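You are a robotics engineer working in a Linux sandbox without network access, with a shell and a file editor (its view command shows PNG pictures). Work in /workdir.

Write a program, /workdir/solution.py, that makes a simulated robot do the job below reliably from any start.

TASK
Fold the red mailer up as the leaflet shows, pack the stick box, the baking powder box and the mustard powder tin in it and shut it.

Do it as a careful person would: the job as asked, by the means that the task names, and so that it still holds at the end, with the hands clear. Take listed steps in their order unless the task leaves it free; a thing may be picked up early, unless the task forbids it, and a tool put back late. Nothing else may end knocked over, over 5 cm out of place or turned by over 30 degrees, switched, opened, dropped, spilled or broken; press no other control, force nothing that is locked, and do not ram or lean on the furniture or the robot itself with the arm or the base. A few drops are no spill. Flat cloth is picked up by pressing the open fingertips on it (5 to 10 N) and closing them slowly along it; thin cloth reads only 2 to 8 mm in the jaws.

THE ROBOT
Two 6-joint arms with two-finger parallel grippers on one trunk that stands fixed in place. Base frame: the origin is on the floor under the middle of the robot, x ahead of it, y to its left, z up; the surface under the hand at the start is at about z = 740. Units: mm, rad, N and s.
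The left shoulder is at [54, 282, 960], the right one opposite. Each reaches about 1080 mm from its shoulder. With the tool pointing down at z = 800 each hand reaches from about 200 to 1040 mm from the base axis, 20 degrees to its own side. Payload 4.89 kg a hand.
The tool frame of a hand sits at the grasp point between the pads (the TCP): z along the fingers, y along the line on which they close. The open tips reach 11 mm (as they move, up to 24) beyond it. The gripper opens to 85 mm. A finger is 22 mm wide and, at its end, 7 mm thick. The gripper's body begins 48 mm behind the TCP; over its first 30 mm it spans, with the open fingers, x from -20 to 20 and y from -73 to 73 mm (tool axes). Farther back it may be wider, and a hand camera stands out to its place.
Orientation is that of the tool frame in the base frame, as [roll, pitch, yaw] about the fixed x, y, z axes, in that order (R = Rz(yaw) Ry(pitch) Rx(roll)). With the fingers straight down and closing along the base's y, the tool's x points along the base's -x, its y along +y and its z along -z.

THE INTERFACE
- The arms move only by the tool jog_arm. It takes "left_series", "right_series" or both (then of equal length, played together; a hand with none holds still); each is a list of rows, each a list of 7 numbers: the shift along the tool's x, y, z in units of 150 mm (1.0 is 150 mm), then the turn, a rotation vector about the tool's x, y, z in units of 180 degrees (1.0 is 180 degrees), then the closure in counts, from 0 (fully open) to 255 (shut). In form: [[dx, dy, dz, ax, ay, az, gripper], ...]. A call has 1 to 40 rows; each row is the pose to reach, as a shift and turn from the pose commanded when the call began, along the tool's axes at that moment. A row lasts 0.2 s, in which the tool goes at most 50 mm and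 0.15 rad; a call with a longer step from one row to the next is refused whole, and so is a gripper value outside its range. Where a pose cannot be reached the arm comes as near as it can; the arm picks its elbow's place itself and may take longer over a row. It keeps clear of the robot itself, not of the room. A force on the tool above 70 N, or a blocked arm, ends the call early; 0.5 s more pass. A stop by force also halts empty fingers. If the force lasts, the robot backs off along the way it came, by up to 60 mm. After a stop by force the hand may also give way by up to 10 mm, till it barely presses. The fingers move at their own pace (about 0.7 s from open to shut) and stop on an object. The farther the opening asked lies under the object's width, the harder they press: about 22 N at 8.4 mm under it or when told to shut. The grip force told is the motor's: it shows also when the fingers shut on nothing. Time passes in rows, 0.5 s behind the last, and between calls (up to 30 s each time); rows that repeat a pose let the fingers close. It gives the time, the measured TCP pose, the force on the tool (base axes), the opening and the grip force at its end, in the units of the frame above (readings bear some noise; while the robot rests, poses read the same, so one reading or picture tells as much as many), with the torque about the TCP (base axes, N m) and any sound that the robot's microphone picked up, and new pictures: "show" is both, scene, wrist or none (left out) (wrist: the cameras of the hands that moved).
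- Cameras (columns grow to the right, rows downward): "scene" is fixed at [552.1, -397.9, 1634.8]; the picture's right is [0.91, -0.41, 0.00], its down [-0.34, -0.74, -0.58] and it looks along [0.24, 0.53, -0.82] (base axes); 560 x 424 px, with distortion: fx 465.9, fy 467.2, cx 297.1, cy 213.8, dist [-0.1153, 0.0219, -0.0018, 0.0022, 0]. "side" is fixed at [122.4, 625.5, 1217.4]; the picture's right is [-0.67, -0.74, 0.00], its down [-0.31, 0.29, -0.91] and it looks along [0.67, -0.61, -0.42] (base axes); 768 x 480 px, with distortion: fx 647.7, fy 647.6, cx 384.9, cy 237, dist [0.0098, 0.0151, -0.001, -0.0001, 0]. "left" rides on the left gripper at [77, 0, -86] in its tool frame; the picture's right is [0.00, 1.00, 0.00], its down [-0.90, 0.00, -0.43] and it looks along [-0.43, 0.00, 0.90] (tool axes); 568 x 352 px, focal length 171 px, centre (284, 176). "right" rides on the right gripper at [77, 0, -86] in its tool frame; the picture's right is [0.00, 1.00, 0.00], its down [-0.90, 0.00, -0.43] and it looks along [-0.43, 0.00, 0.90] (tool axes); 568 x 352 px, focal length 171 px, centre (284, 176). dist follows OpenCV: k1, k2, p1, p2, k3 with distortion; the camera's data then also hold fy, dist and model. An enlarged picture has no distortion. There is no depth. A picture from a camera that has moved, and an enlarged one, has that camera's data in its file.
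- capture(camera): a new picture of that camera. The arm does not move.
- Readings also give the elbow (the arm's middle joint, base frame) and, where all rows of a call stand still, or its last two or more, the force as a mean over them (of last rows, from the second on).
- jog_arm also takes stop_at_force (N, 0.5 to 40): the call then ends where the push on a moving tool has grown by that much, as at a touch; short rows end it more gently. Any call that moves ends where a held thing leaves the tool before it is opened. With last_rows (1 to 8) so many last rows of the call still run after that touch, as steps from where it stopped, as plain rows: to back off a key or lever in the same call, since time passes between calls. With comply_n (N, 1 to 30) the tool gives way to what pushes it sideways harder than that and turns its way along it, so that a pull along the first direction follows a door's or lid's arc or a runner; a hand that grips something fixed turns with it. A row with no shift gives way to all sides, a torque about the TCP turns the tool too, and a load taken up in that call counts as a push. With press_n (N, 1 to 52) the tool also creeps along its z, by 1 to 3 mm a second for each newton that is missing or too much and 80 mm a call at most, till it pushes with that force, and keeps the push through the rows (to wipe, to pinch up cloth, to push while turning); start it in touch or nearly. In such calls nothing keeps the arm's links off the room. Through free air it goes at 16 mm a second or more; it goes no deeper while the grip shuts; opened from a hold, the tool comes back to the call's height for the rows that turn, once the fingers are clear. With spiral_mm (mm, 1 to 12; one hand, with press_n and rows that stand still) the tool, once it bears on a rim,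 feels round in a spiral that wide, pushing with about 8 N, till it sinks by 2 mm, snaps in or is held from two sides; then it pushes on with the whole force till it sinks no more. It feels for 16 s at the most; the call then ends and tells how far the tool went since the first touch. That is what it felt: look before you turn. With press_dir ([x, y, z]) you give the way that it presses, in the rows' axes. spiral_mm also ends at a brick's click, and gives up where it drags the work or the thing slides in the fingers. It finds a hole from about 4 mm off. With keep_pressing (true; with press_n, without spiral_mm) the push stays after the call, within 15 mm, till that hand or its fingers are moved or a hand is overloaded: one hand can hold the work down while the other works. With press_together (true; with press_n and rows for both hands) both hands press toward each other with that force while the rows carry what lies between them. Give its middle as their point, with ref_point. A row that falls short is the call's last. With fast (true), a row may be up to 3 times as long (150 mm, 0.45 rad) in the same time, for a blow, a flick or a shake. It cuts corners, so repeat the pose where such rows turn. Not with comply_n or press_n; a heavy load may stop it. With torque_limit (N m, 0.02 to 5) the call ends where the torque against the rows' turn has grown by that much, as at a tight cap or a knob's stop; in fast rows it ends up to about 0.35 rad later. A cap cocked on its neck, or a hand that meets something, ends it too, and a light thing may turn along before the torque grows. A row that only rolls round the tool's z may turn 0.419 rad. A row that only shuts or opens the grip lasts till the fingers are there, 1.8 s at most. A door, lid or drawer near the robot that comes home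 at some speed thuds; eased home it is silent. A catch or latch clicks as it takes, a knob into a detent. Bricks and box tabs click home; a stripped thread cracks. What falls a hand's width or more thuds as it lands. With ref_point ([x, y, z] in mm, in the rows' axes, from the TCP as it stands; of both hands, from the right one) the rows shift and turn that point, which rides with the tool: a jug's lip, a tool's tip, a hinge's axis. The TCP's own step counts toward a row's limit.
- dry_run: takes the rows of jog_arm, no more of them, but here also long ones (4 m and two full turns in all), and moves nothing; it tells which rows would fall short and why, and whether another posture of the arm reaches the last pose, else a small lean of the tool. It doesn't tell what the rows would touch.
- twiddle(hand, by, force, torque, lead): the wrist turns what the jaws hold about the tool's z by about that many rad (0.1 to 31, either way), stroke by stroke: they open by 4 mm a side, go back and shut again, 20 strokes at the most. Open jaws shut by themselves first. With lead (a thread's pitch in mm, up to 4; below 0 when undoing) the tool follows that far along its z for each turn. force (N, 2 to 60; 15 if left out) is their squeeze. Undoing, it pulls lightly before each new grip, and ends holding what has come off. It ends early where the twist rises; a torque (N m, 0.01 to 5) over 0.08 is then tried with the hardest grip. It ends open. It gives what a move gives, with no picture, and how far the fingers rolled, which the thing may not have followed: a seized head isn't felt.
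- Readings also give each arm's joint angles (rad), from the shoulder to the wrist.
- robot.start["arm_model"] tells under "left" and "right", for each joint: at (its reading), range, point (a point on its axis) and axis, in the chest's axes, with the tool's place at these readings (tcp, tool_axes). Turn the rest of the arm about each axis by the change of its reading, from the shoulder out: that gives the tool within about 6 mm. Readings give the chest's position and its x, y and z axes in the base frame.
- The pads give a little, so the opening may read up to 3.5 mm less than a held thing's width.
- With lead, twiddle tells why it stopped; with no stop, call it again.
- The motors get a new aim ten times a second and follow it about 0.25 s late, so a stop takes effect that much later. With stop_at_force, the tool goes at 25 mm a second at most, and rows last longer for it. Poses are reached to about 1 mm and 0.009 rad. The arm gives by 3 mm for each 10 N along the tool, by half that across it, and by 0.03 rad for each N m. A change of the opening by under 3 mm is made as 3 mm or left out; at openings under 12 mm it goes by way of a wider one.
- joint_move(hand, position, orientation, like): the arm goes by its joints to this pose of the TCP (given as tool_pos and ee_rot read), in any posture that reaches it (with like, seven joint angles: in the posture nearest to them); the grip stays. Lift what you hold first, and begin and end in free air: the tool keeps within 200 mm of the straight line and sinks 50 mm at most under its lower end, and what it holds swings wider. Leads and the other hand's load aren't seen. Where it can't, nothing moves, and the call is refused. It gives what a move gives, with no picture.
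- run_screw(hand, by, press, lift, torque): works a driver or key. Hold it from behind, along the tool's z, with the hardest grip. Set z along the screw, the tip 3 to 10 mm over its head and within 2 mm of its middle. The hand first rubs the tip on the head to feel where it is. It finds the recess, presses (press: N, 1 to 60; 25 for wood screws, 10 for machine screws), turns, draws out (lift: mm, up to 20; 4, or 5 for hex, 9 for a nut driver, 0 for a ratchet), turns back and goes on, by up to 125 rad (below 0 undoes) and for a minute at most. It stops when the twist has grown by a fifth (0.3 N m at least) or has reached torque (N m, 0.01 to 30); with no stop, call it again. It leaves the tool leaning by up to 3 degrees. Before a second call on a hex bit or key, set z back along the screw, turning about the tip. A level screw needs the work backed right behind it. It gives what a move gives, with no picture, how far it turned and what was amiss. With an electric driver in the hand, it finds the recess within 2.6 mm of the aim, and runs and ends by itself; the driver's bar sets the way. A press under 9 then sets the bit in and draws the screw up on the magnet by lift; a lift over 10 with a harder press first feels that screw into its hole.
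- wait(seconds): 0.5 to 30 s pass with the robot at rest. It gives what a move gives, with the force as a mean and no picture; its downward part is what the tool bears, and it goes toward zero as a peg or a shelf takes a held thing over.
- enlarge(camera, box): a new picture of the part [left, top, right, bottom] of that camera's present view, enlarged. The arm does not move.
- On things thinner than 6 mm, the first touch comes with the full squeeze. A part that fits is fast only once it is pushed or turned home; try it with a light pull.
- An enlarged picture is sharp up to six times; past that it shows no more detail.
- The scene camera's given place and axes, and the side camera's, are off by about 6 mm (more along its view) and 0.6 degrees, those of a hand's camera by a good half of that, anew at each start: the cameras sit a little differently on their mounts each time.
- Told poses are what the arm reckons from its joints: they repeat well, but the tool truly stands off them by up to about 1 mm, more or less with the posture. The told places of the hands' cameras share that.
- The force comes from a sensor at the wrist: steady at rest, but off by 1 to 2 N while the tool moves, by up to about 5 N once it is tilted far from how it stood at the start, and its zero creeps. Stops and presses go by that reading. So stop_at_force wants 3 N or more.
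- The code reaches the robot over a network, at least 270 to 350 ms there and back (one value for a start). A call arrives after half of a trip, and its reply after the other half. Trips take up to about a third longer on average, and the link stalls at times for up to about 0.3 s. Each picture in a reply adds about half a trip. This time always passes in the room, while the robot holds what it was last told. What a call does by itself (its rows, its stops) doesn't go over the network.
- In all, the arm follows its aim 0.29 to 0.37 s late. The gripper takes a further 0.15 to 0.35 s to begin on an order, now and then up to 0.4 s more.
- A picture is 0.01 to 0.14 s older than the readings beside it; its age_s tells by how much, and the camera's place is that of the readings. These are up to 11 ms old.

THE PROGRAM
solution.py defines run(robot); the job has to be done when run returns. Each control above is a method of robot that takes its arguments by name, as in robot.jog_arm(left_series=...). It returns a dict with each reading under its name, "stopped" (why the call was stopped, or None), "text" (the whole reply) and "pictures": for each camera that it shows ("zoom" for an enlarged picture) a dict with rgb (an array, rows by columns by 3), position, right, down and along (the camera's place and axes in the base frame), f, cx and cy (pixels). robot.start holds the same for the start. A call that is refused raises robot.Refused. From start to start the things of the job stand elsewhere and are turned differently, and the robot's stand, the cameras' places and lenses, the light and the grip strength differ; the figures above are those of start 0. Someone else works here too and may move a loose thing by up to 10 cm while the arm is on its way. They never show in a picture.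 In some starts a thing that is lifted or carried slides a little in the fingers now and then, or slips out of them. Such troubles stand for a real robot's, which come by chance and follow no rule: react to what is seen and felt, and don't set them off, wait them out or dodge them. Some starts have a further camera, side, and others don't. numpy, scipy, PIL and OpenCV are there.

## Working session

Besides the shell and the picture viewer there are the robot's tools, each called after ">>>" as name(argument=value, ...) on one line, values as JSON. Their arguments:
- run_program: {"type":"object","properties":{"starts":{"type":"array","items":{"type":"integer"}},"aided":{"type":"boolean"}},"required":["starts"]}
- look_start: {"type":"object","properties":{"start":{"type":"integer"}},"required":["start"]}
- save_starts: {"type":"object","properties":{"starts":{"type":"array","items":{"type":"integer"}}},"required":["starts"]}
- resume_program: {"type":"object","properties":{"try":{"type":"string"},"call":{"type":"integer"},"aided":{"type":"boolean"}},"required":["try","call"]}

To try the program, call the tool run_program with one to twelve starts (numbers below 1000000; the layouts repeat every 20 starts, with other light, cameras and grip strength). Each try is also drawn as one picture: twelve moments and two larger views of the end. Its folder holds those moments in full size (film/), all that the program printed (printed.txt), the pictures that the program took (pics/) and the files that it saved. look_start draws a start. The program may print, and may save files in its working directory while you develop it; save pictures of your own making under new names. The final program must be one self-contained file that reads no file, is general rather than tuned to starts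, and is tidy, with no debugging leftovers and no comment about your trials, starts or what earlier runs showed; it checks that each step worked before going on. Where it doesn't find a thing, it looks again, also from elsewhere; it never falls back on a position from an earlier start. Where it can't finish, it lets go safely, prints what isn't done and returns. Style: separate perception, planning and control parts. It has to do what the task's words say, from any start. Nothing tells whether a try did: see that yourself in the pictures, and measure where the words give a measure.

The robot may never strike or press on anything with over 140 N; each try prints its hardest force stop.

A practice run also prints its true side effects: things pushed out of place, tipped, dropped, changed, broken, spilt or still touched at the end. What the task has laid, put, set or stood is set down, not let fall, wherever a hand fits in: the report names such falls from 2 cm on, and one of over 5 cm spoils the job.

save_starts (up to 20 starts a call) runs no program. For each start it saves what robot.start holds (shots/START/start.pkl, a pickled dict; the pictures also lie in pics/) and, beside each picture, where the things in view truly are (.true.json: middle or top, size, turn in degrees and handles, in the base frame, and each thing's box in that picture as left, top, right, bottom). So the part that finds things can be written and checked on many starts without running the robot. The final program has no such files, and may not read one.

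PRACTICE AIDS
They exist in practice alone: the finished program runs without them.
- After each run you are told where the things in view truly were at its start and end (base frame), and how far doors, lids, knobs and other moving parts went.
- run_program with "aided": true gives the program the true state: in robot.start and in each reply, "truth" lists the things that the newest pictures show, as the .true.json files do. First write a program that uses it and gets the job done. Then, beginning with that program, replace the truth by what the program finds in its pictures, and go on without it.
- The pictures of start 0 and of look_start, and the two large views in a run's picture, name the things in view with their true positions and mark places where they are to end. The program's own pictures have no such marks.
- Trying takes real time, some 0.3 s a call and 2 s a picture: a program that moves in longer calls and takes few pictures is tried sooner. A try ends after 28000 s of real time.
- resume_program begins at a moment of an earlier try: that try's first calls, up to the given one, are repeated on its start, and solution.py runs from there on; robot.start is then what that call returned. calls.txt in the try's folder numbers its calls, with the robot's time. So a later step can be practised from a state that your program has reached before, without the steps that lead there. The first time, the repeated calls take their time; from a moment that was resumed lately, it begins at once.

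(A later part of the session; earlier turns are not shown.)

```bash
cd /workdir && sed -n 420,540p src/g_job.py; cat src/f_control.py
```

```text
    require(not bench.hands.move(hand, bench.placed(poses[0]), step=6, stop_at_force=5), "the fingers don't fit in")
    bench.hands.move(hand, *map(bench.placed, poses[1:]), step=8)
    bench.hands.move(hand, bench.placed(shifted(poses[-1], 100 * EZ)), step=20)


def pack(bench, packing):
    """Put a thing in and push it to its place, clear of the next one's spot."""
    thing, push = packing.thing, packing.push
    hand = bench.hand_for(thing) if thing in bench.things else "right"
    outside = thing in bench.things and not over_the_base(bench.mailer.frame, bench.things[thing], 70)
    at = None if outside else look_inside(bench, hand, thing)
    if at is None:
        hand = put_in(bench, packing)
        at = look_inside(bench, hand, thing)
    for _ in range(3):
        require(at, f"the {thing.name} isn't to be seen in the box")
        if not clear_of_the_lid(thing, at) and abs(at.origin[0] - packing.spot[0]) < 8:
            put_right(bench, hand, packing, at)
        elif push and at.origin @ push.way < push.goal - 5:
            push_home(bench, hand, push, at)
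        else:
            return
        at = look_inside(bench, hand, thing)


def pack_the_things(bench):
    for packing in PACKINGS:
        pack(bench, packing)
    for thing in THINGS:
        require(look_inside(bench, "right", thing), f"the {thing.name} isn't to be seen in the box")


def reopen_the_lid(bench):
    """Bend a lid that hangs half shut back again."""
    bench.hold_down("left", "wall top", bench.placed(on_wall_top(), -1), 14)
    bench.look("right", ["lid", "tuck"])
    lid, tuck = bench.angle("lid"), bench.angle("tuck")
    crease(bench, 1, partial(raising_lid, tuck), (lid + 4, -75, -35), (vec(75, -16, 45), vec(45, -10, 15)), 90, 12)
    bench.expect({"lid": -30})
    bench.look("right", ["lid", "tuck"], 12, [bench.mailer.folded({"lid": lid})])
    require(bench.angle("lid") < 10, "the lid doesn't go back")


def lower_the_lid(bench):
    """Bring the lid down with the tuck flap folded under it, till the flap is inside the front wall."""
    if bench.angle("lid") >= 10:
        reopen_the_lid(bench)
    bench.hold_wall(-1, wall_grip(30))
    bench.look("right", ["lid", "tuck"])
    lid, tuck = bench.angle("lid"), bench.angle("tuck")
    keys = [(lid, tuck, 50)] + [key for key in ((-16, 44, 50), (0, 52, 52), (12, 68, 50)) if key[0] > lid and key[1] >= tuck - 5]
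    start = lowering_lid(*keys[0])
    if bench.arms["right"].margin(bench.placed(shifted(start, vec(0, 15, 30)))) < 0:
        start, keys = shifted(start, 60 * EX), keys[len(keys) > 1:]  # far from the robot, the lid is first taken nearer to the arm
    bench.reach(1, shifted(start, vec(0, 15, 30)))
    bench.work(1, [shifted(start, 15 * EY), start, lowering_lid(*keys[0])], step=10)
    bench.work(1, [lowering_lid(*row) for row in stages(keys + [(14, 85, 48), (14, 100, 46), (14, 116, 44)], 5)], step=10)
    bench.rest("left")
    keys = (14, 116, 44), (30, 118, 40), (45, 119, 38), (55, 119, 36), (66, 117, 34)
    bench.work(1, [lowering_lid(*row) for row in stages(keys, 5)], step=10)
    bench.work(1, [tucking(*row) for row in stages([(66, 117, 34, 34), (73, 106, 27, 36), (79, 98, 17, 40)], 5)], step=10)
    bench.work(1, [pressing_lid(*row) for row in stages([(79, 46), (82, 85)], 9) + [(85, 85), (88, 85), (90, 85)]], step=6)


def shut_the_lid(bench):
    hands, lowered = bench.hands, bench.angle("lid") > 70
    if lowered:
        bench.reach(1, shifted(pressing_lid(bench.angle("lid"), 85), 40 * EZ))
        bench.work(1, [pressing_lid(bench.angle("lid"), 85)], step=10)
    else:
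        lower_the_lid(bench)
    hands.press("right", 25 if lowered else 10, rows=8)
    proud = hands.aim["right"].p[2] - bench.placed(pressing_lid(90, 85)).p[2]
    hands.move("right", shifted(hands.aim["right"], 40 * EZ), step=8)
    hands.sync("right")
    hands.move("right", shifted(hands.aim["right"], bench.mailer.frame.R @ vec(0, -100, 120)))
    bench.expect({"lid": 90, "tuck": 88})
    bench.look("right", ["lid", "tuck"], 15, [bench.mailer.folded({"lid": 78, "tuck": 100})], profile_lookouts(bench.mailer.frame))
    require(proud < 4 and bench.angle("lid") > 84, "the lid doesn't stay shut")


def recover(bench):
    """Let go of everything and measure the mailer afresh."""
    for hand in bench.arms:
        bench.let_go(hand)
    if bench.mailer is not None:
        bench.rest("left")
        bench.look("right", [name for name in HINGES if name not in (TOP, sided(TOP, -1))], 25)


STEPS = (("find the mailer and the things", find_everything), ("clear the way", clear_the_way),
         ("draw the blank to the middle", place_the_blank), ("raise the front and back wall", raise_the_walls),
         ("turn in the ears", turn_in_the_ears), ("fold the side walls", fold_the_sides),
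         ("fold the wings and the tuck flap", fold_wings_and_tuck), ("pack the things", pack_the_things),
         ("shut the lid", shut_the_lid))


def run(robot):
    bench = Bench(robot)
    for index, (name, step) in enumerate(STEPS):
        for tries_left in (3, 2, 1, 0):
            try:
                step(bench)
                break
            except (Trouble, robot.Refused) as trouble:
                print(f"{name}: {trouble}")
                try:
                    recover(bench)
                except (Trouble, robot.Refused) as trouble:
                    print(f"{name}: {trouble}")
                if not tries_left:
                    print("Not done:", "; ".join(name for name, _ in STEPS[index:]))
                    return
    for hand in bench.arms:
        bench.rest(hand)
    print("The mailer is folded, packed and shut.")
# ======================================================================================
# Control
# ======================================================================================

class Hands:
    """Moves the two hands along poses given in the base frame, and takes their pictures."""

    def __init__(self, robot):
        self.robot, self.readings = robot, dict(robot.start)
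        self.arms = {hand: Arm(model, robot.start["chest position"]) for hand, model in robot.start["arm_model"].items()}
        self.aim = {hand: self.measured(hand)._replace(width=min(self.opening(hand), MAX_OPENING)) for hand in self.arms}
        self.clicks = 0
        self.readings.update(size=robot.start["pictures"]["left"]["rgb"].shape[:2], f=robot.start["pictures"]["left"]["f"])

    def measured(self, hand):
        R = Rotation.from_euler("xyz", self.readings[hand + "_ee_rot"]).as_matrix()
        return Pose(vec(*self.readings[hand + "_tool_pos"]), R)

    def force(self, hand):
        return vec(*self.readings[hand + "_wrist_force"])

    def opening(self, hand):
        return self.readings[hand + "_gripper_width"]

    def sync(self, hand, share=1.0):
        """Go on from where the hand really is, or from so far towards it."""
        aim, real = self.aim[hand], self.measured(hand)
        self.aim[hand] = Pose(aim.p + share * (real.p - aim.p), aim.R @ rot(share * rotvec(aim.R.T @ real.R)), aim.width)

    def rows(self, paths, step, turn):
        """The paths cut into rows that are short enough, with the opening changing evenly on the way."""
        last, rows = {hand: self.aim[hand] for hand in paths}, []
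        for poses in zip(*paths.values()):
            ends = {hand: pose if pose.width is not None else pose._replace(width=last[hand].width)
                    for hand, pose in zip(paths, poses)}
            turns = {hand: rotvec(last[hand].R.T @ ends[hand].R) for hand in paths}
            count = int(np.ceil(max(max(np.linalg.norm(ends[hand].p - last[hand].p) / step,
                                        np.linalg.norm(turns[hand]) / turn, 1) for hand in paths) - 1e-6))
            for t in np.arange(1, count + 1) / count:
                rows.append({hand: Pose(a.p + t * (ends[hand].p - a.p), a.R @ rot(t * turns[hand]),
                                        a.width + t * (ends[hand].width - a.width)) for hand, a in last.items()})
            last = ends
        return rows

    def _distance(self, row):
        return max(np.linalg.norm(pose.p - self.aim[hand].p) + 200 * np.linalg.norm(rotvec(pose.R.T @ self.aim[hand].R))
                   + abs(pose.width - self.opening(hand)) / 4 for hand, pose in row.items())

    def follow(self, paths, step=40, turn=0.14, carrying=False, **options):
        """Play paths ({hand: poses}) together. Tells whether a touch, a press that came home or a lost load ended them."""
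        rows, interruptions = self.rows(paths, step, turn), 0
        while rows:
            batch = rows[:40]
            while any(np.linalg.norm(rotvec(self.aim[hand].R.T @ row[hand].R)) > 2.8 for row in batch for hand in row):
                batch = batch[:-1]
            series = {}
            for hand in paths:
                start = self.aim[hand]
                series[hand + "_series"] = [[*map(float, (row[hand].p - start.p) @ start.R / 150),
                                             *map(float, rotvec(start.R.T @ row[hand].R) / np.pi),
                                             int(round(np.clip(255 - 3 * row[hand].width, 0, 255)))] for row in batch]
            reply = self.robot.jog_arm(**series, **options)
            self.readings.update(reply)
            self.clicks += sum(line.count("click") for line in reply["text"].splitlines() if line.startswith("heard"))
            self.aim.update(batch[-1])
            rows, stop, short = rows[len(batch):], reply["stopped"], "short by" in reply["text"]
            if stop or short or "press_n" in options:
                for hand in paths:
                    self.sync(hand)
            if stop and ("as was asked" in stop or carrying and "left the tool" in stop or "press_n" in options and "limit" in stop):
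                return True
            if stop and "left the tool" in stop and interruptions < 4:
                # Card that springs off the fingers ends a call like a thing that is lost: go on from here.
                interruptions += 1
                reached = min(range(len(batch)), key=lambda i: self._distance(batch[i]))
                for hand in paths:
                    self.aim[hand] = self.aim[hand]._replace(width=batch[reached][hand].width)
                rest = batch[min(reached + 1, len(batch) - 1):] + rows
                rows = self.rows({hand: [row[hand] for row in rest] for hand in paths}, step, turn)
            elif stop:
                raise Trouble(stop)
            elif short and self._distance({hand: pose._replace(width=self.opening(hand)) for hand, pose in batch[-1].items()}) > 15:
                raise Trouble("a pose is out of reach")
        return False

    def move(self, hand, *poses, **options):
        return self.follow({hand: poses}, **options)

    def set_opening(self, hand, width):
        self.move(hand, *[self.aim[hand]._replace(width=width)] * 2)

    def press(self, hand, newtons, direction=-EZ, rows=4, width=None, by=np.zeros(3), **options):
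        pose = shifted(self.aim[hand], by, width)
        return self.move(hand, *[pose] * rows, press_n=newtons, press_dir=list(map(float, unit(direction) @ pose.R)), **options)

    def route(self, hand, goal, height=0):
        """Poses that lead up to a height, across with the last joint staying in its range, and down to the goal."""
        arm, start = self.arms[hand], self.aim[hand]
        a, b = (Pose(vec(*pose.p[:2], max(pose.p[2], height)), pose.R) for pose in (start, goal))
        across = []
        for t in np.linspace(0, 1, 9)[1:]:
            p, z = a.p + t * (b.p - a.p), unit((1 - t) * a.R[:, 2] + t * b.R[:, 2])
            width = None if goal.width is None else start.width + min(1, 2 * t) * (goal.width - start.width)
            across.append(Pose(p, arm.with_spin(p, z, (1 - t) * arm.spin(a) + t * arm.spin(b)), width))
        return [a] + across + [goal]

    def fly_both(self, goals, height=0):
        self.follow({hand: self.route(hand, goal, height) for hand, goal in goals.items()}, step=45)

    def picture(self, hand, points=None):
        """A picture from a hand's camera, of all that it sees or enlarged to what holds these points."""
        pose = self.measured(hand)
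        height, width = self.readings["size"]
        box = np.array([0, 0, width, height], float)
        if points is not None:
            seen = ((points - pose.p) @ pose.R - CAMERA_PLACE) @ CAMERA_AXES.T
            pixels = self.readings["f"] * seen[:, :2] / np.maximum(seen[:, 2:], 30) + box[2:] / 2
            low, high = np.clip(pixels.min(0), 0, box[2:]), np.clip(pixels.max(0), 0, box[2:])
            half = box[2:] / 2 * np.clip(((high - low + 16) / box[2:]).max(), 0.2, 1)
            middle = np.clip((low + high) / 2, half, box[2:] - half)
            box = np.r_[middle - half, middle + half]
        return self.robot.enlarge(camera=hand, box=[int(v) for v in box])["pictures"]["zoom"], pose


Hold = namedtuple("Hold", "name width lift back")  # what a hand holds, and the opening and way by which it lets go


class Bench:
    """What is known of the table, the mailer and the things, and the hands' ways of looking at and handling them."""

    def __init__(self, robot):
        self.hands = Hands(robot)
        self.arms = self.hands.arms
        self.white = {hand: table_white(robot.start["pictures"][hand], TABLE_LEVEL) for hand in self.arms}
        self.errors = {hand: np.zeros(6) for hand in self.arms}
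        self.table = self.mailer = None
        self.things = {}
        self.holds = {}
        self.latched = set()  # the sides whose tabs have clicked home

    def angle(self, name, side=1):
        return self.mailer.angles[sided(name, side)]

    def expect(self, angles, side=1):
        self.mailer = self.mailer.folded({sided(name, side): angle for name, angle in angles.items()})

    def placed(self, pose, side=1):
        return self.mailer.frame.pose(mirrored(pose, side))

    def others(self, thing):
        return {name: frame for name, frame in self.things.items() if name is not thing}

    # ---- moving

    def clearances(self, hand, pose):
        """The room to the card, to things on the table, to the leaflet, to the other arm and to the arm's limits."""
        balls = self.arms[hand].balls(pose)
        others = self.arms[other(hand)].balls(self.hands.aim[other(hand)])
        return vec((self.mailer.distance(balls[:, :3]) - balls[:, 3]).min(),
                   (balls[:, 2] - balls[:, 3]).min() - TABLE_LEVEL - THING_HEIGHT,
                   room(balls, self.table), gap(balls, others), self.arms[hand].margin(pose))

    def travel(self, hand, goal):
        """Let go of what the hand holds and go to a pose by the lowest route that is clear."""
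        self.release(hand)
        ends = self.hands.aim[hand], goal._replace(width=self.hands.aim[hand].width if goal.width is None else goal.width)
        if np.linalg.norm(ends[0].p - goal.p) < 2 and np.allclose(ends[0].R, goal.R, atol=0.01) and ends[0].width == ends[1].width:
            return
        at_ends = [self.clearances(hand, end) for end in ends]

        def spare(pose):
            wanted = [free + 0.25 * np.linalg.norm(pose.p - end.p) for end, free in zip(ends, at_ends)]
            return (self.clearances(hand, pose) - np.minimum(np.minimum(*wanted), 20)).min() + 4

        best, most = None, -np.inf
        for height in (0, 70, 120, 170, 230, 290, 350):
            route = self.hands.route(hand, ends[1], TABLE_LEVEL + height)
            least = min(spare(row[hand]) for row in self.hands.rows({hand: route}, 20, 0.2))
            if least > most:
                best, most = route, least
            if least >= 0:
                break
        self.hands.move(hand, *best, step=45)
        self.hands.sync(hand, 0.5)

    def rest(self, hand):
        self.travel(hand, Pose(vec(450, -480 * self.arms[hand].inward, TABLE_LEVEL + 340), DOWN))

    def work(self, side, poses, **options):
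        """Move a side's hand along poses that are planned on the mailer."""
        return self.hands.move(HANDS[side], *[self.placed(pose, side) for pose in poses], **options)

    def reach(self, side, pose):
        self.travel(HANDS[side], self.placed(pose, side))

    def draw_back(self, hand, by, width=None):
        """Draw the hand back along its fingers, as far as the arm's reach allows."""
        if width is not None:
            self.hands.set_opening(hand, width)
        poses = [withdrawn(self.hands.aim[hand], share * by) for share in (1, 0.85, 0.7, 0.55)]
        self.hands.move(hand, next((pose for pose in poses if self.arms[hand].margin(pose) > -5), poses[-1]))

    # ---- looking

    def view(self, hand, points=None):
        view = View(hand, *self.hands.picture(hand, points), self.white[hand], self.errors[hand])
        view.hide(self.arms[other(hand)].balls(self.hands.aim[other(hand)]))
        return view

    def survey(self, offset=0):
        """Pictures of the whole table from high above."""
        views = []
        for x in (520 + offset, 740 + offset):
            self.hands.fly_both({hand: Pose(vec(x, -(260 + offset) * arm.inward, TABLE_LEVEL + 440), DOWN, MAX_OPENING)
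                                 for hand, arm in self.arms.items()}, TABLE_LEVEL + 340)
            views += [self.view(hand) for hand in self.arms]
        return views

    def calibrate(self, hand):
        """Find a camera's mounting error and the blank's place from pictures of it taken from all round."""
        self.rest(other(hand))
        views = []
        for pose in calibration_poses(self.arms[hand], self.table, self.mailer.frame):
            self.travel(hand, pose)
            views.append(self.view(hand, around(self.mailer.corners(), 10)))
        start = fit_silhouette(views[0], self.mailer, (), 30)
        fit = fit_edges(views, start, np.r_[20, 20, 0, 5, np.zeros(len(HINGES))], np.zeros(6),
                        (4, 4, 4, 0.5, 0.5, 0.5), (24, 14, 8, 4, 4, 2.5, 2.5))
        require(support(fit) > 0.65, "the pictures of the blank don't agree")
        self.mailer, self.errors[hand] = fit.mailer, fit.error

    def look(self, hand, loose=(), wander=8, otherwise=(), first=()):
        """Measure anew where the mailer lies and how its loose creases stand, from further places if need be.

        `otherwise` are other guesses at the mailer, for a move that may have gone wrong; `first` are poses to try first."""
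        poses = [*first, *lookouts(self.mailer.frame, -self.arms[hand].inward)]
        for pose in [pose for pose in poses if self.clearances(hand, pose).min() > 5]:
            self.travel(hand, pose)
            view = self.view(hand, around(self.mailer.corners(), 2 * wander))
            if self.locate(view, loose, wander, otherwise):
                return
            wander = max(50, 2 * wander)
        raise Trouble("the mailer isn't to be made out")

    def locate(self, view, loose=(), wander=8, otherwise=()):
        fit = locate_mailer(view, [self.mailer, *otherwise], loose, self.errors[view.hand], wander)
        good = support(fit) > 0.6 and mismatch(view, fit.mailer) < 0.05
        if good:
            self.mailer = fit.mailer
        return good

    def glance(self, hand, thing, radius, level=TABLE_LEVEL):
        """Look for a thing near its last place from where the hand is. Tells whether it was seen."""
        last = self.things[thing].origin
        fits = find_thing(self.view(hand, around(last[None], radius + thing.length / 2)), thing, level)
        fits = [frame for overlap, frame in fits if overlap > 0.78 and np.linalg.norm(frame.origin - last) < radius]
        if fits:
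            self.things[thing] = fits[0]
        return bool(fits)

    def hand_for(self, thing):
        return "left" if self.things[thing].origin[1] > 0 else "right"

    def sight(self, thing):
        """Look at a thing from near by, from further sides if need be. Tells whether it was seen."""
        hand = self.hand_for(thing)
        poses = [pose for pose in thing_lookouts(self.arms[hand], self.things[thing].origin) if self.clearances(hand, pose).min() > 10]
        for pose in poses[:4]:
            self.travel(hand, pose)
            if self.glance(hand, thing, 130):
                return True
        return False

    def search(self, thing, views=None):
        """Find a thing anywhere on the table."""
        for offset in (0, -70, 70):
            for frame in candidates(views or self.survey(offset), thing, self.table)[:3]:
                self.things[thing] = frame
                if self.sight(thing):
                    return
            self.things.pop(thing, None)
            views = None
        raise Trouble(f"the {thing.name} isn't to be found")

    def find(self, thing):
        if thing not in self.things or not self.sight(thing):
            self.search(thing)

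    # ---- holding the mailer

    def holds_by(self, hand, name):
        return hand in self.holds and self.holds[hand].name == name

    def hold_down(self, hand, name, pose, newtons, back=60):
        """Press the card on the table with the shut fingertips. Tells whether the hold is a new one."""
        if self.holds_by(hand, name):
            return False
        self.travel(hand, withdrawn(pose, back))
        self.hands.move(hand, pose)
        free = self.hands.force(hand)
        self.holds[hand] = Hold(name, None, 30, back)
        self.hands.press(hand, newtons, rows=8)
        strain = (self.hands.force(hand) - free) * (0.25, 0.25, 0)
        self.hands.press(hand, newtons, rows=5, by=strain, keep_pressing=True)
        return True

    def hold_wall(self, side, grip):
        """Pinch a finished side wall. Tells whether the hold is a new one."""
        hand = HANDS[side]
        if self.holds_by(hand, "wall"):
            return False
        self.reach(side, withdrawn(grip._replace(width=30), 60))
        self.holds[hand] = Hold("wall", 24, 0, 80)
        self.work(side, [grip._replace(width=30)], step=20)
        self.pinch(hand, "side wall", 6, 16)
        return True

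    def pinch(self, hand, name, least, most):
        self.hands.set_opening(hand, 0)
        require(least <= self.hands.opening(hand) <= most, f"the fingers missed the {name}")

    def release(self, hand):
        if hand in self.holds:
            hold = self.holds.pop(hand)
            if hold.width:
                self.hands.set_opening(hand, hold.width)
            if hold.lift:
                self.hands.move(hand, shifted(self.hands.aim[hand], hold.lift * EZ), step=15)
                self.hands.sync(hand)
            if hold.back:
                self.draw_back(hand, hold.back)

    def let_go(self, hand):
        """From wherever a step has ended: set down or let go what the hand holds, and take it up and away."""
        self.hands.sync(hand)
        if hand in self.holds and self.holds[hand].name in THINGS:
            self.lower(hand, shifted(self.hands.aim[hand], -120 * EZ))
        elif hand not in self.holds and self.hands.aim[hand].width < 1 < self.hands.opening(hand):
            self.hands.set_opening(hand, min(self.hands.opening(hand) + 25, MAX_OPENING))
        self.release(hand)
        if self.hands.aim[hand].p[2] < TABLE_LEVEL + 240:
            self.draw_back(hand, 70)

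    # ---- handling things

    def carries(self, hand, span):
        return abs(self.hands.opening(hand) - span) < 5

    def pick(self, thing, plan):
        """Take a thing by the grip that plan(hand) gives for where it is last seen, just before the fingers go down."""
        def planned(hand):
            grip = plan(hand)
            require(grip, f"the {thing.name} can't be gripped where it lies")
            return grip

        for _ in range(4):
            hand, seen = self.hand_for(thing), self.things[thing]
            self.travel(hand, shifted(opened(planned(hand)), 50 * EZ))
            if not self.glance(hand, thing, 130):
                self.find(thing)
            if np.linalg.norm(self.things[thing].origin - seen.origin) < 4:
                break
        grip = planned(hand)
        self.travel(hand, shifted(opened(grip), 35 * EZ))
        self.grip(hand, thing, grip)
        return hand, grip

    def grip(self, hand, thing, grip, play=26):
        """Go down round a thing and shut the fingers on it."""
        blocked = self.hands.move(hand, opened(grip, play), step=10, stop_at_force=6)
        if not blocked:
            self.hands.move(hand, grip._replace(width=0), grip._replace(width=0))
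        if blocked or not self.carries(hand, grip.width):
            self.hands.set_opening(hand, opened(grip, play).width)
            self.hands.move(hand, shifted(self.hands.aim[hand], 70 * EZ))
            raise Trouble(f"the fingers missed the {thing.name}")
        self.holds[hand] = Hold(thing, grip.width + 5, 60, 0)

    def carry(self, hand, span, *poses):
        lost = self.hands.move(hand, *[pose._replace(width=0) for pose in poses], carrying=True)
        thing = self.holds[hand].name
        self.things[thing] = Frame((*self.hands.aim[hand].p[:2], TABLE_LEVEL), 0)
        if lost or self.hands.opening(hand) < 10:
            self.holds[hand] = Hold(None, None, 60, 0)
        require(not lost and self.carries(hand, span), f"the {thing.name} slipped in the fingers")

    def lower(self, hand, pose):
        """Lower what the hand holds till it bears. Tells how far above the pose that is."""
        self.hands.move(hand, shifted(pose, -3 * EZ, 0), step=6, stop_at_force=4)
        return self.hands.aim[hand].p[2] - pose.p[2]
```

```bash
cd /workdir && cat src/e_planning.py
```

```text
# ======================================================================================
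# Planning
# ======================================================================================
# Poses on the mailer are planned in its frame and for its right side; mirrored() gives the left side's.

WING, FRONT_EAR, BACK_EAR, OUTER, TOP, INNER = ((name, 1) for name in ("wing", "front ear", "back ear", "outer", "top", "inner"))
WALLS_UP = {name: 90 for name in ("front", "back", FRONT_EAR, BACK_EAR, OUTER, TOP, INNER)}
DOWN = leaning(0, 0, -EX)


def sided(name, side):
    return name if isinstance(name, str) else (name[0], name[1] * side)


def fingertips_at(point, R, width=0):
    return Pose(point - tip_reach(width) * R[:, 2], R, width)


def standing(point, R, height, width=0):
    """The fingertips over a point, their lowest corner at this height."""
    return fingertips_at(vec(*point[:2], height - (tip_corners(width) @ R.T)[:, 2].min()), R, width)


def touching(name, angles, point, R, inside=False):
    """The shut fingertips against the outside of a panel, or against its inside."""
    normal = panel_axes(name, angles)[:, 2] * (1 if inside else -1)
    return fingertips_at(on_panel(name, angles, *point, CARD * inside) - normal * (tip_corners(0) @ R.T @ normal).min(), R)


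def gaze(target, R, distance):
    """The pose in which the hand's camera has a target clear of the open fingers."""
    return Pose(target - R @ (distance * unit([-0.18, 0, 1]) + CAMERA_PLACE), R, MAX_OPENING)


def lookouts(frame, side):
    """Poses from which the arm on a side of the robot (+1: left) sees the whole mailer."""
    return [gaze(frame.point((0, 50, 30)) + 40 * side * EY, leaning(lean, 180 - side * towards, heading(180 - side * camera)), distance)
            for lean, towards, camera, distance in ((32, 65, 0, 350), (42, 30, -90, 350), (25, 80, 0, 420), (30, 0, 0, 380),
                                                    (45, 60, 0, 330), (15, 45, -45, 400))]


def profile_lookouts(frame):
    """Poses low on the right, from which a lid that is ajar shows against the table."""
    return [frame.pose(gaze(vec(0, -10, 50), leaning(lean, towards, FRONT), 310)) for lean, towards in ((62, -10), (55, -25), (50, 0))]


def thing_lookouts(arm, place):
    home = np.degrees(np.arctan2(*(arm.foot - place)[1::-1]))
    return [gaze(place, leaning(lean, home + towards, heading(home + camera)), 240)
            for lean, towards, camera in ((0, 0, 0), (30, 0, 0), (30, 60, 60), (30, -60, -60), (20, 0, 90), (20, 0, -90), (45, 0, 0))]


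def calibration_poses(arm, table, frame):
    """Looks at the blank with the hand leaning and turned in many ways, and from near and far."""
    side, middle = -arm.inward, frame.point((0, 60, 0))
    poses = [gaze(middle + vec(*offset, 0), leaning(lean, 180 - side * towards, heading(180 - side * camera)), distance)
             for offset, lean, towards, camera, distance in (
                 ((0, 0), 5, 0, 90, 380), ((-40, 60 * side), 35, 0, 90, 260), ((0, 0), 30, 90, 0, 360), ((-60, 0), 0, 0, 0, 220),
                 ((0, 0), 30, 0, 0, 400), ((0, 0), 35, 0, -90, 340), ((-40, 60 * side), 10, 0, -90, 240))]
    return [pose for pose in poses if min(arm.margin(pose), room(arm.balls(pose), table)) > 10]


def around(points, by):
    return np.vstack([points + by * vec(x, y, 0) for x, y in product((1, -1), repeat=2)])


def apart(a, b):
    """How far two frames lie apart, at the size of the blank."""
    return np.linalg.norm(a.origin - b.origin) + 150 * abs(wrap(a.yaw - b.yaw))


# A flat flap is pried up by friction on its cut edge, while the other hand presses on the anchor.
Flap = namedtuple("Flap", "name edge push most rest anchor press")
FRONT_FLAP = Flap("front", (25, FRONT_END), 22, 124, 61, (15, 15), 45)
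WING_FLAP = Flap(WING, (WING_END, 189), 14, 105, 54, (30, 190), 40)
INNER_FLAP = Flap(INNER, (INNER_END, -10), 13, 145, 72, (-18, 0), 40)


def flap_angles(flap, angle):
    return {TOP: min(angle / 2, 12), INNER: angle - min(angle / 2, 12)} if flap.name == INNER else {flap.name: angle}


def flap_point(flap, radius):
    """The point of a flap that lies in line with its edge point, this far from the crease."""
    panel, edge = PANELS[flap.name], vec(*flap.edge, 0)
    return (edge + (radius - (edge - (*panel.hinge, 0)) @ panel.outward) * panel.outward)[:2]


def prying(flap, camera):
    """Ways of the upright, shut fingers: up with the flat edge; clear of it; under the raised edge and over; away."""
    outward = PANELS[flap.name].outward
    R = axes(-EZ, camera * outward)

    def beside(angle, sink, out=0):
        edge = on_panel(flap.name, flap_angles(flap, angle), *flap.edge, 0)
        return fingertips_at(edge + (11 + out) * outward - min(sink, max(edge[2] - 1.5, 0)) * EZ, R)

    up = [beside(angle, np.interp(angle, (20, 50), (0, 4))) for angle in (*range(21), *range(23, 51, 3))]
    clear = [beside(50, -3, 6), beside(25, -24, 12)]
    under = [beside(0, -2, 5)]
    under += [beside(angle, sink, -1.5) for angle, sink in ((18, 20), (26, 19), (36, 17), (50, 15), (65, 13), (80, 13))]
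    aside = 18 * FRONT * (flap is INNER_FLAP)  # clear of the lid's wing
    over = [shifted(touching(flap.name, flap_angles(flap, angle), flap_point(flap, 50), R), aside)
            for angle in np.linspace(92, flap.most, 4)]
    off = [fingertips_at(vec(*flap_point(flap, 45), height) + 11 * outward + aside, R) for height in (52, 110)]
    return up, clear, under + over, over[-2::-1] + off


def handle_grip(flap, camera):
    """The way down onto a raised flap, from above, ending where it is pinched upright."""
    outward = PANELS[flap.name].outward
    R = axes(-EZ, camera * np.cross(EZ, outward))
    height = 50 if flap is FRONT_FLAP else 46
    return [Pose(vec(*flap_point(flap, out), height + up), R, width)
            for out, up, width in ((17, 60, MAX_OPENING), (17, -14, MAX_OPENING), (6, -10, 50), (0, -4, 10))]


def room(balls, table):
    """How far these balls keep from the leaflet, which leans back from the end of the usable top."""
    return (table.back + 20 + 0.5 * (balls[:, 2] - table.level) - balls[:, 0] - balls[:, 3]).min()


def plan_prying(arms, table, frame, flaps):
    """The flap, side, hand and hand postures with the most room for prying the blank as it lies."""
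    best, most = None, 0
    for (flap, side), hand, camera in product(flaps, arms, (1, -1)):
        up, _, over, off = prying(flap, camera)
        poses = [frame.pose(mirrored(pose, side)) for pose in (up[0], over[-1], off[-1])]
        balls = np.vstack([arms[hand].balls(pose) for pose in poses])
        ease = min(room(balls, table), *map(arms[hand].margin, poses))
        if ease < 0 or not table.holds(frame.point(vec(side * flap.anchor[0], flap.anchor[1], 0)), 20):
            continue
        bent = Mailer(frame, {sided(flap.name, side): flap.most})
        for lean, towards, turn in product((35, 45), range(0, 360, 20), (90, -90)):
            holding = standing(flap.anchor, leaning(lean, towards, heading(towards + turn)), 5)
            placed, arm = frame.pose(mirrored(holding, side)), arms[other(hand)]
            margin = min(arm.margin(placed), arm.margin(withdrawn(placed, 60)))
            if margin > 0:
                others = arm.balls(placed)
                high = others[others[:, 2] > table.level + 35]
                score = min(ease, margin, room(others, table), gap(balls, others) + 10, 45,
                            20 + 3 * (bent.distance(high[:, :3]) - high[:, 3]).min())
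                score *= (1.5 if flap is FRONT_FLAP else 1) * (1.1 if camera > 0 else 1) * (1.15 if lean == 35 else 1)
                score *= 1 + min(gap(balls, others), 100) / 1000
                if score > most:
                    best, most = (flap, side, hand, camera, holding.R), score
    require(best, "no flap can be reached with both hands")
    return best


def working_frame(table):
    """Where the mailer is folded: between the arms, the lid away from the robot and short of the leaflet."""
    return Frame((min(max(590, table.front + 90), table.back - 300), 0, table.level), -np.pi / 2)


def drag_turns(mailer, goal):
    shortest = wrap(goal.yaw - mailer.frame.yaw)
    return [shortest] + [shortest - 2 * np.pi * np.sign(shortest)] * bool(abs(shortest) > 2.4)


def drag_frames(mailer, goal, table, turn, pull):
    """Frames that lead the blank to the goal, turning it about its middle and keeping it off the leaflet."""
    middle, corners = vec(0, 45, 0), mailer.frame.local(mailer.corners())
    a, b, frames = mailer.frame.point(middle), goal.point(middle), []
    for t in np.linspace(0, 1, 4 + int(abs(turn) / 0.1)):
        R = rot(EZ * (mailer.frame.yaw + t * turn))
        place = a + t * (b - a) - pull * np.sin(np.pi * t) * EX
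        farthest = place[0] + ((corners - middle) @ R[0]).max()
        place[0] -= max(0, farthest - max(table.back, mailer.corners()[:, 0].max() - 200 * t))
        frames.append(Frame(place - R @ middle, mailer.frame.yaw + t * turn))
    return frames


def plan_drag(arms, table, mailer, goal, flap, side):
    """The hand, its camera's side and the frames that take the blank farthest towards the goal by a raised flap."""
    best, most = None, 0
    for hand, camera, turn, pull in product(arms, (1, -1), drag_turns(mailer, goal), (0, 50, 100)):
        arm, way = arms[hand], [mirrored(pose, side) for pose in handle_grip(flap, camera)]
        frames, margins, spin = drag_frames(mailer, goal, table, turn, pull), [], arm.spin(mailer.frame.pose(way[-1]))
        for frame in frames:
            pose = frame.pose(way[-1])
            margin = min(arm.margin(pose), arm.margin(frame.pose(way[0])), room(arm.balls(pose), table))
            if margin < 0 or abs(arm.spin(pose) - spin) > 1 or not table.holds(frame.point(vec(0, 45, 0)), 50):
                break
            spin = arm.spin(pose)
            margins.append(margin)
        if len(margins) > 1:
            score = 1000 * len(margins) / len(frames) + min(*margins, 60) - pull / 10 - 5 * abs(turn)
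            if score > most:
                best, most = (hand, camera, frames[:len(margins)]), score
    require(best, "the blank can't be drawn to the middle")
    return best


def wing_grip(back, wing, radius=25, width=0):
    """The fingers astride the raised wing, by which the lid and the back wall are lifted."""
    angles = {"back": back, WING: wing}
    R = panel_axes(WING, angles) @ axes(-EX, FRONT)
    return fingertips_at(on_panel(WING, angles, WING_X + radius, 189, CARD / 2), R, width)


def pushing_back_wall(angle):
    keys = np.array([(20, 60, 5, 70, 190), (45, 60, 22, 70, 190), (70, 58, 32, 70, 190),
                     (90, 55, 38, 65, 185), (120, 40, 35, 40, 138), (150, 30, 25, 20, 135)])
    lean, towards, x, y = (np.interp(angle, keys[:, 0], column) for column in keys.T[1:])
    return touching("lid", {"back": angle}, (x, y), leaning(lean, towards, -EX))


def pushing_front_wall(angle):
    R = leaning(np.interp(angle, (40, 90, 150), (40, 28, 15)), -75, FRONT)
    return touching("front", {"front": angle}, (-30, -WALL_Y - np.interp(angle, (40, 90), (54, 50))), R)


def pushing_ear(ear, angle):
    y = 1 if ear == BACK_EAR else -1
    R = leaning(np.interp(angle, (60, 160), (50, 44)), np.interp(angle, (60, 160), (0, -22 if y > 0 else 10)), FRONT)
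    point = EAR_X + np.interp(angle, (20, 70), (44, 37)), y * (WALL_Y + 13)
    return touching(ear, {"front": 80, "back": 80, ear: angle}, point, R)


def side_angles(outer, total, top):
    """The side's three creases, from the outer wall's angle and the inner wall's angle to the table."""
    return {OUTER: outer, TOP: top, INNER: total - outer - top}


def inner_wall_grip(outer, total, radius=64, width=0):
    angles = side_angles(outer, total, 6)
    R = axes(-panel_axes(INNER, angles)[:, 0] + 0.35 * EY, FRONT)
    return Pose(on_panel(INNER, angles, INNER_X + radius, -14, CARD / 2), R, width)


def rolling(outer, total):
    """One finger behind the outer wall and the other on the inner wall, which it rolls over the ears."""
    angles = side_angles(outer, total, np.interp(total, (240, 270), (11, 60)))
    a, b = on_panel(OUTER, angles, OUTER_X + 52, 5, 0), on_panel(INNER, angles, INNER_X + 42, 5, 0)
    a[2] = min(a[2], b[2])
    width, lean = np.linalg.norm(b - a), min(np.arctan2(b[2] - a[2], a[0] - b[0]), np.radians(62))
    R = axes(-vec(np.sin(lean), -np.tan(np.radians(24)), np.cos(lean)), FRONT)
    return fingertips_at(a + width / 2 * vec(-np.cos(lean), 0, np.sin(lean)) - 11 * R[:, 0], R, width)


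def locking(height, width):
    """The fingers down over the doubled wall, so that the palm can press its tabs home."""
    return standing((EAR_X, 12), rolling(90, 260).R, height, 12)._replace(width=width)


def on_ears(front, back):
    """The open fingertips on both ears of a side, with the front and back wall at these angles."""
    angles = {"front": front, "back": back, FRONT_EAR: 86, BACK_EAR: 86}
    a, b = on_panel(FRONT_EAR, angles, 139, -110.5, CARD / 2), on_panel(BACK_EAR, angles, 129, 116, CARD / 2)
    return fingertips_at((a + b) / 2, leaning(14, -45, EX), min(b[1] - a[1] - 5, MAX_OPENING))


def wall_grip(width):
    return standing((EAR_X, -18), leaning(25, -90, FRONT), 46, 10)._replace(width=width)


def pushing_wing(lid, angle):
    towards = np.interp(angle, (0, 90, 170), (15, -20, -55))
    return touching(WING, {**WALLS_UP, "lid": lid, WING: angle}, (137, 185), leaning(50, towards, heading(towards - 90)))


def wing_room(angles, side):
    """How far a wing's tip keeps behind the inner wall that has to pass it."""
    return on_panel(sided(WING, side), angles, side * WING_END, 173, CARD)[1] - 54


def bending_wing(angles, angle):
    R = leaning(40, np.interp(angle, (-50, 90), (-40, -100)), FRONT)
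    return touching(WING, {**angles, WING: angle}, (135, 190), R, inside=True)


def bending_lid(angles, angle):
    return touching("lid", {**angles, "lid": angle}, (45, 205), leaning(45, -65, FRONT), inside=True)


def tuck_grip(lid, tuck, radius=62, width=0):
    angles = {**WALLS_UP, "lid": lid, "tuck": tuck}
    return Pose(on_panel("tuck", angles, 10, TUCK_Y + radius, CARD / 2), axes(-panel_axes("tuck", angles)[:, 1], EX), width)


def lowering_lid(lid, tuck, radius):
    """One fingertip on the tuck flap, this far from its crease, and the other behind the lid."""
    angles = {**WALLS_UP, "lid": lid, "tuck": tuck}
    lean = max(lid + tuck / 2 - 90, -5)
    R = leaning(lean, -90, EX)
    across, normal = np.cross(EX, R[:, 2]) * -1, -panel_axes("lid", angles)[:, 2]
    tip = on_panel("tuck", angles, 0, TUCK_Y + radius, 0)
    width = np.clip((tip - on_panel("lid", angles, 0, TUCK_Y, 0)) @ normal / (across @ normal), 30, 80)
    return fingertips_at(tip - across * (width / 2 + np.clip(0.45 * (90 - lid - tuck + lean), 0, 4.5)), R, width)


def on_wall_top():
    """The shut fingertips on a side wall's top, outside the lid's way."""
    return standing((EAR_X + 7, -30), leaning(20, 0, EX), WALL_HEIGHT)


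def raising_lid(tuck, lid):
    """The shut fingertips from the side under the tuck flap, near its crease."""
    return fingertips_at(on_panel("tuck", {**WALLS_UP, "lid": lid, "tuck": tuck}, 62, TUCK_Y + 24, 24), leaning(58, -12, FRONT))


def tucking(lid, tuck, on_tuck, on_lid):
    """The fingertips on the tuck flap and on the lid, these distances from the crease between them."""
    angles = {**WALLS_UP, "lid": lid, "tuck": tuck}
    a, b = on_panel("lid", angles, 0, TUCK_Y - on_lid, 0), on_panel("tuck", angles, 0, TUCK_Y + on_tuck, 0)
    return fingertips_at((a + b) / 2, axes(np.cross(EX, b - a), EX), np.linalg.norm(b - a))


def pressing_lid(lid, width):
    """The rear fingertip on the lid and the other in front of the box."""
    R = leaning(12, -90, EX)
    return fingertips_at(on_panel("lid", {**WALLS_UP, "lid": lid}, 0, TUCK_Y - 40, 0) - np.cross(EX, R[:, 2]) * width / 2, R, width)


# Each thing is gripped with the camera towards `turn` from its length and the wrist leaning away from the camera.
# It passes the wings `ahead` of its spot, is set down with the tool axes R where the fingers fit in, and is pushed to its place.
Packing = namedtuple("Packing", "thing turn lean ahead spot R push")
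Push = namedtuple("Push", "R width way start gap goal")  # the fingertips keep `gap` behind the thing's middle
PACKINGS = (Packing(STICK_BOX, 180, 12, 50, (5, -1), leaning(12, 0, -EX), Push(leaning(8, 90, FRONT), 50, EY, -35, 29, 34)),
            Packing(POWDER_BOX, 270, 0, 0, (5, -19), leaning(0, 0, FRONT), Push(leaning(0, 0, FRONT), 0, EX, -47, 48, 40)),
            Packing(TIN, 0, 0, 0, (-41, -19), leaning(12, 0, FRONT), None))
WORKING_SPAN = -300, 300  # across the table, where the hands work on the mailer
GRIP_HEIGHT = 3  # the fingertips stay this far over the foot of a thing
CARRYING_HEIGHT = 28
OVERHEAD = [Pose(vec(*p), leaning(0, 0, FRONT), MAX_OPENING) for p in ((0, 37, 220), (60, 0, 170), (-60, 0, 170), (0, -30, 150))]


def span_of(thing, turn):
    return thing.length if turn % 180 == 90 else thing.width


def thing_grip(thing, frame, turn, lean):
    """The fingers shut on two sides of a thing."""
    return frame.pose(standing((0, 0), leaning(lean, turn + 180, heading(turn)), GRIP_HEIGHT, span_of(thing, turn)))


def packing_grip(packing, place):
    """The fingers shut on a thing at this place in the box."""
    return standing(place, packing.R, CARD + GRIP_HEIGHT, span_of(packing.thing, packing.turn))


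def way_in(packing, side):
    """From low beside the box, over its side wall and down to just above the other things."""
    (x, y), ahead = packing.spot, packing.ahead
    steps = (200 * side, y - ahead, 25), (200 * side, y - ahead, 85), (22 * side, y - ahead, 85), (x, y, 32 + ahead), (x, y, 32)
    return [shifted(packing_grip(packing, step), step[2] * EZ) for step in steps]


def opened(grip, by=26):
    width = min(grip.width + by, MAX_OPENING)
    return withdrawn(grip, tip_reach(width) - tip_reach(grip.width), width)


def grip_ease(arm, table, mailer, others, grip):
    """The least room that a grip and the way down to it leave, in reach and to all that stands around."""
    balls, above = gripper_balls(opened(grip)), shifted(grip, 50 * EZ)
    around = [(thing_distance(thing, frame, balls[:, :3]) - balls[:, 3]).min() for thing, frame in others.items()]
    around.append((mailer.distance(balls[:, :3]) - balls[:, 3]).min())
    return min(arm.margin(grip), arm.margin(above), room(arm.balls(grip), table), 10 + 4 * min(around), 60)


def plan_packing_grip(arm, table, mailer, others, packing, frame):
    """The easiest grip from which a thing can be packed, or None."""
    turns = range(0, 360, 30) if packing.thing is TIN else (packing.turn, packing.turn + 180)
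    grips = [thing_grip(packing.thing, frame, turn, packing.lean) for turn in turns]
    grip = max(grips, key=lambda grip: grip_ease(arm, table, mailer, others, grip) - 3 * abs(arm.spin(grip)))
    return grip if grip_ease(arm, table, mailer, others, grip) > 0 else None


def working_span(mailer, goal, table):
    """From where to where across the table the blank sweeps on its way to the goal, and the hands work there."""
    ys = [Mailer(frame).corners()[:, 1] for turn in drag_turns(mailer, goal) for frame in drag_frames(mailer, goal, table, turn, 0)]
    return min(np.min(ys) - 30, WORKING_SPAN[0]), max(np.max(ys) + 30, WORKING_SPAN[1])


def intrusion(thing, frame, span):
    ys = thing_corners(thing, frame)[:, 1]
    return max(0, min(ys.max() - span[0], span[1] - ys.min()))


def plan_parking(arm, table, mailer, others, thing, frame, span):
    """The grip on a thing, a near spot outside the span that leaves room for the fingers, and the grip there."""
    grid = product(np.arange(table.front + 70, min(table.back - 60, 800), 20), np.arange(table.right + 55, table.left - 55, 10))
    spots = [Frame((x, y, table.level), 0) for x, y in grid if y * arm.inward < 0]
    spots = [spot for spot in spots if all(thing_distance(name, at, spot.origin) > thing.length / 2 + 45 for name, at in others.items())]
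    spots.sort(key=lambda spot: np.linalg.norm(spot.origin - frame.origin) + 20 * intrusion(thing, spot, span))
    turns = range(0, 360, 30 if thing is TIN else 90 if thing.length < MAX_OPENING else 180)
    for spot, lean in product(spots[:20], (0, 15, 30, 40)):
        def best(frame, turns):
            grips = {turn: thing_grip(thing, frame, turn, lean) for turn in turns}
            return max((grip_ease(arm, table, mailer, others, grip) - 3 * abs(arm.spin(grip)) - grip.width / 5, turn, grip)
                       for turn, grip in grips.items())
        ease, turn, take = best(frame, turns)
        if ease > -10 and grip_ease(arm, table, mailer, others, take) > 5:
            put = best(spot, turns if thing is TIN else (turn, turn + 180))[2]
            if grip_ease(arm, table, mailer, others, put) > 0:
                return take, spot, put
    raise Trouble(f"the {thing.name} can't be moved aside")


def pushing_thing(push, place, along, height=9):
    """The pushing fingertips in line with a thing at this place in the box, this far along the way of the push."""
    return standing(place + (along - place @ push.way) * push.way, push.R, height, push.width)


def over_the_base(frame, at, margin=0):
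    return bool(np.all(np.abs(frame.local(at.origin)[:2]) - margin < (EAR_X, WALL_Y)))


def clear_of_the_lid(thing, frame):
    """Whether a thing at this place in the mailer's frame leaves room for the wings and the tuck flap."""
    corners = thing_corners(thing, frame)
    return bool(np.all((corners > PACKING_SPACE[0]) & (corners < PACKING_SPACE[1])))
```

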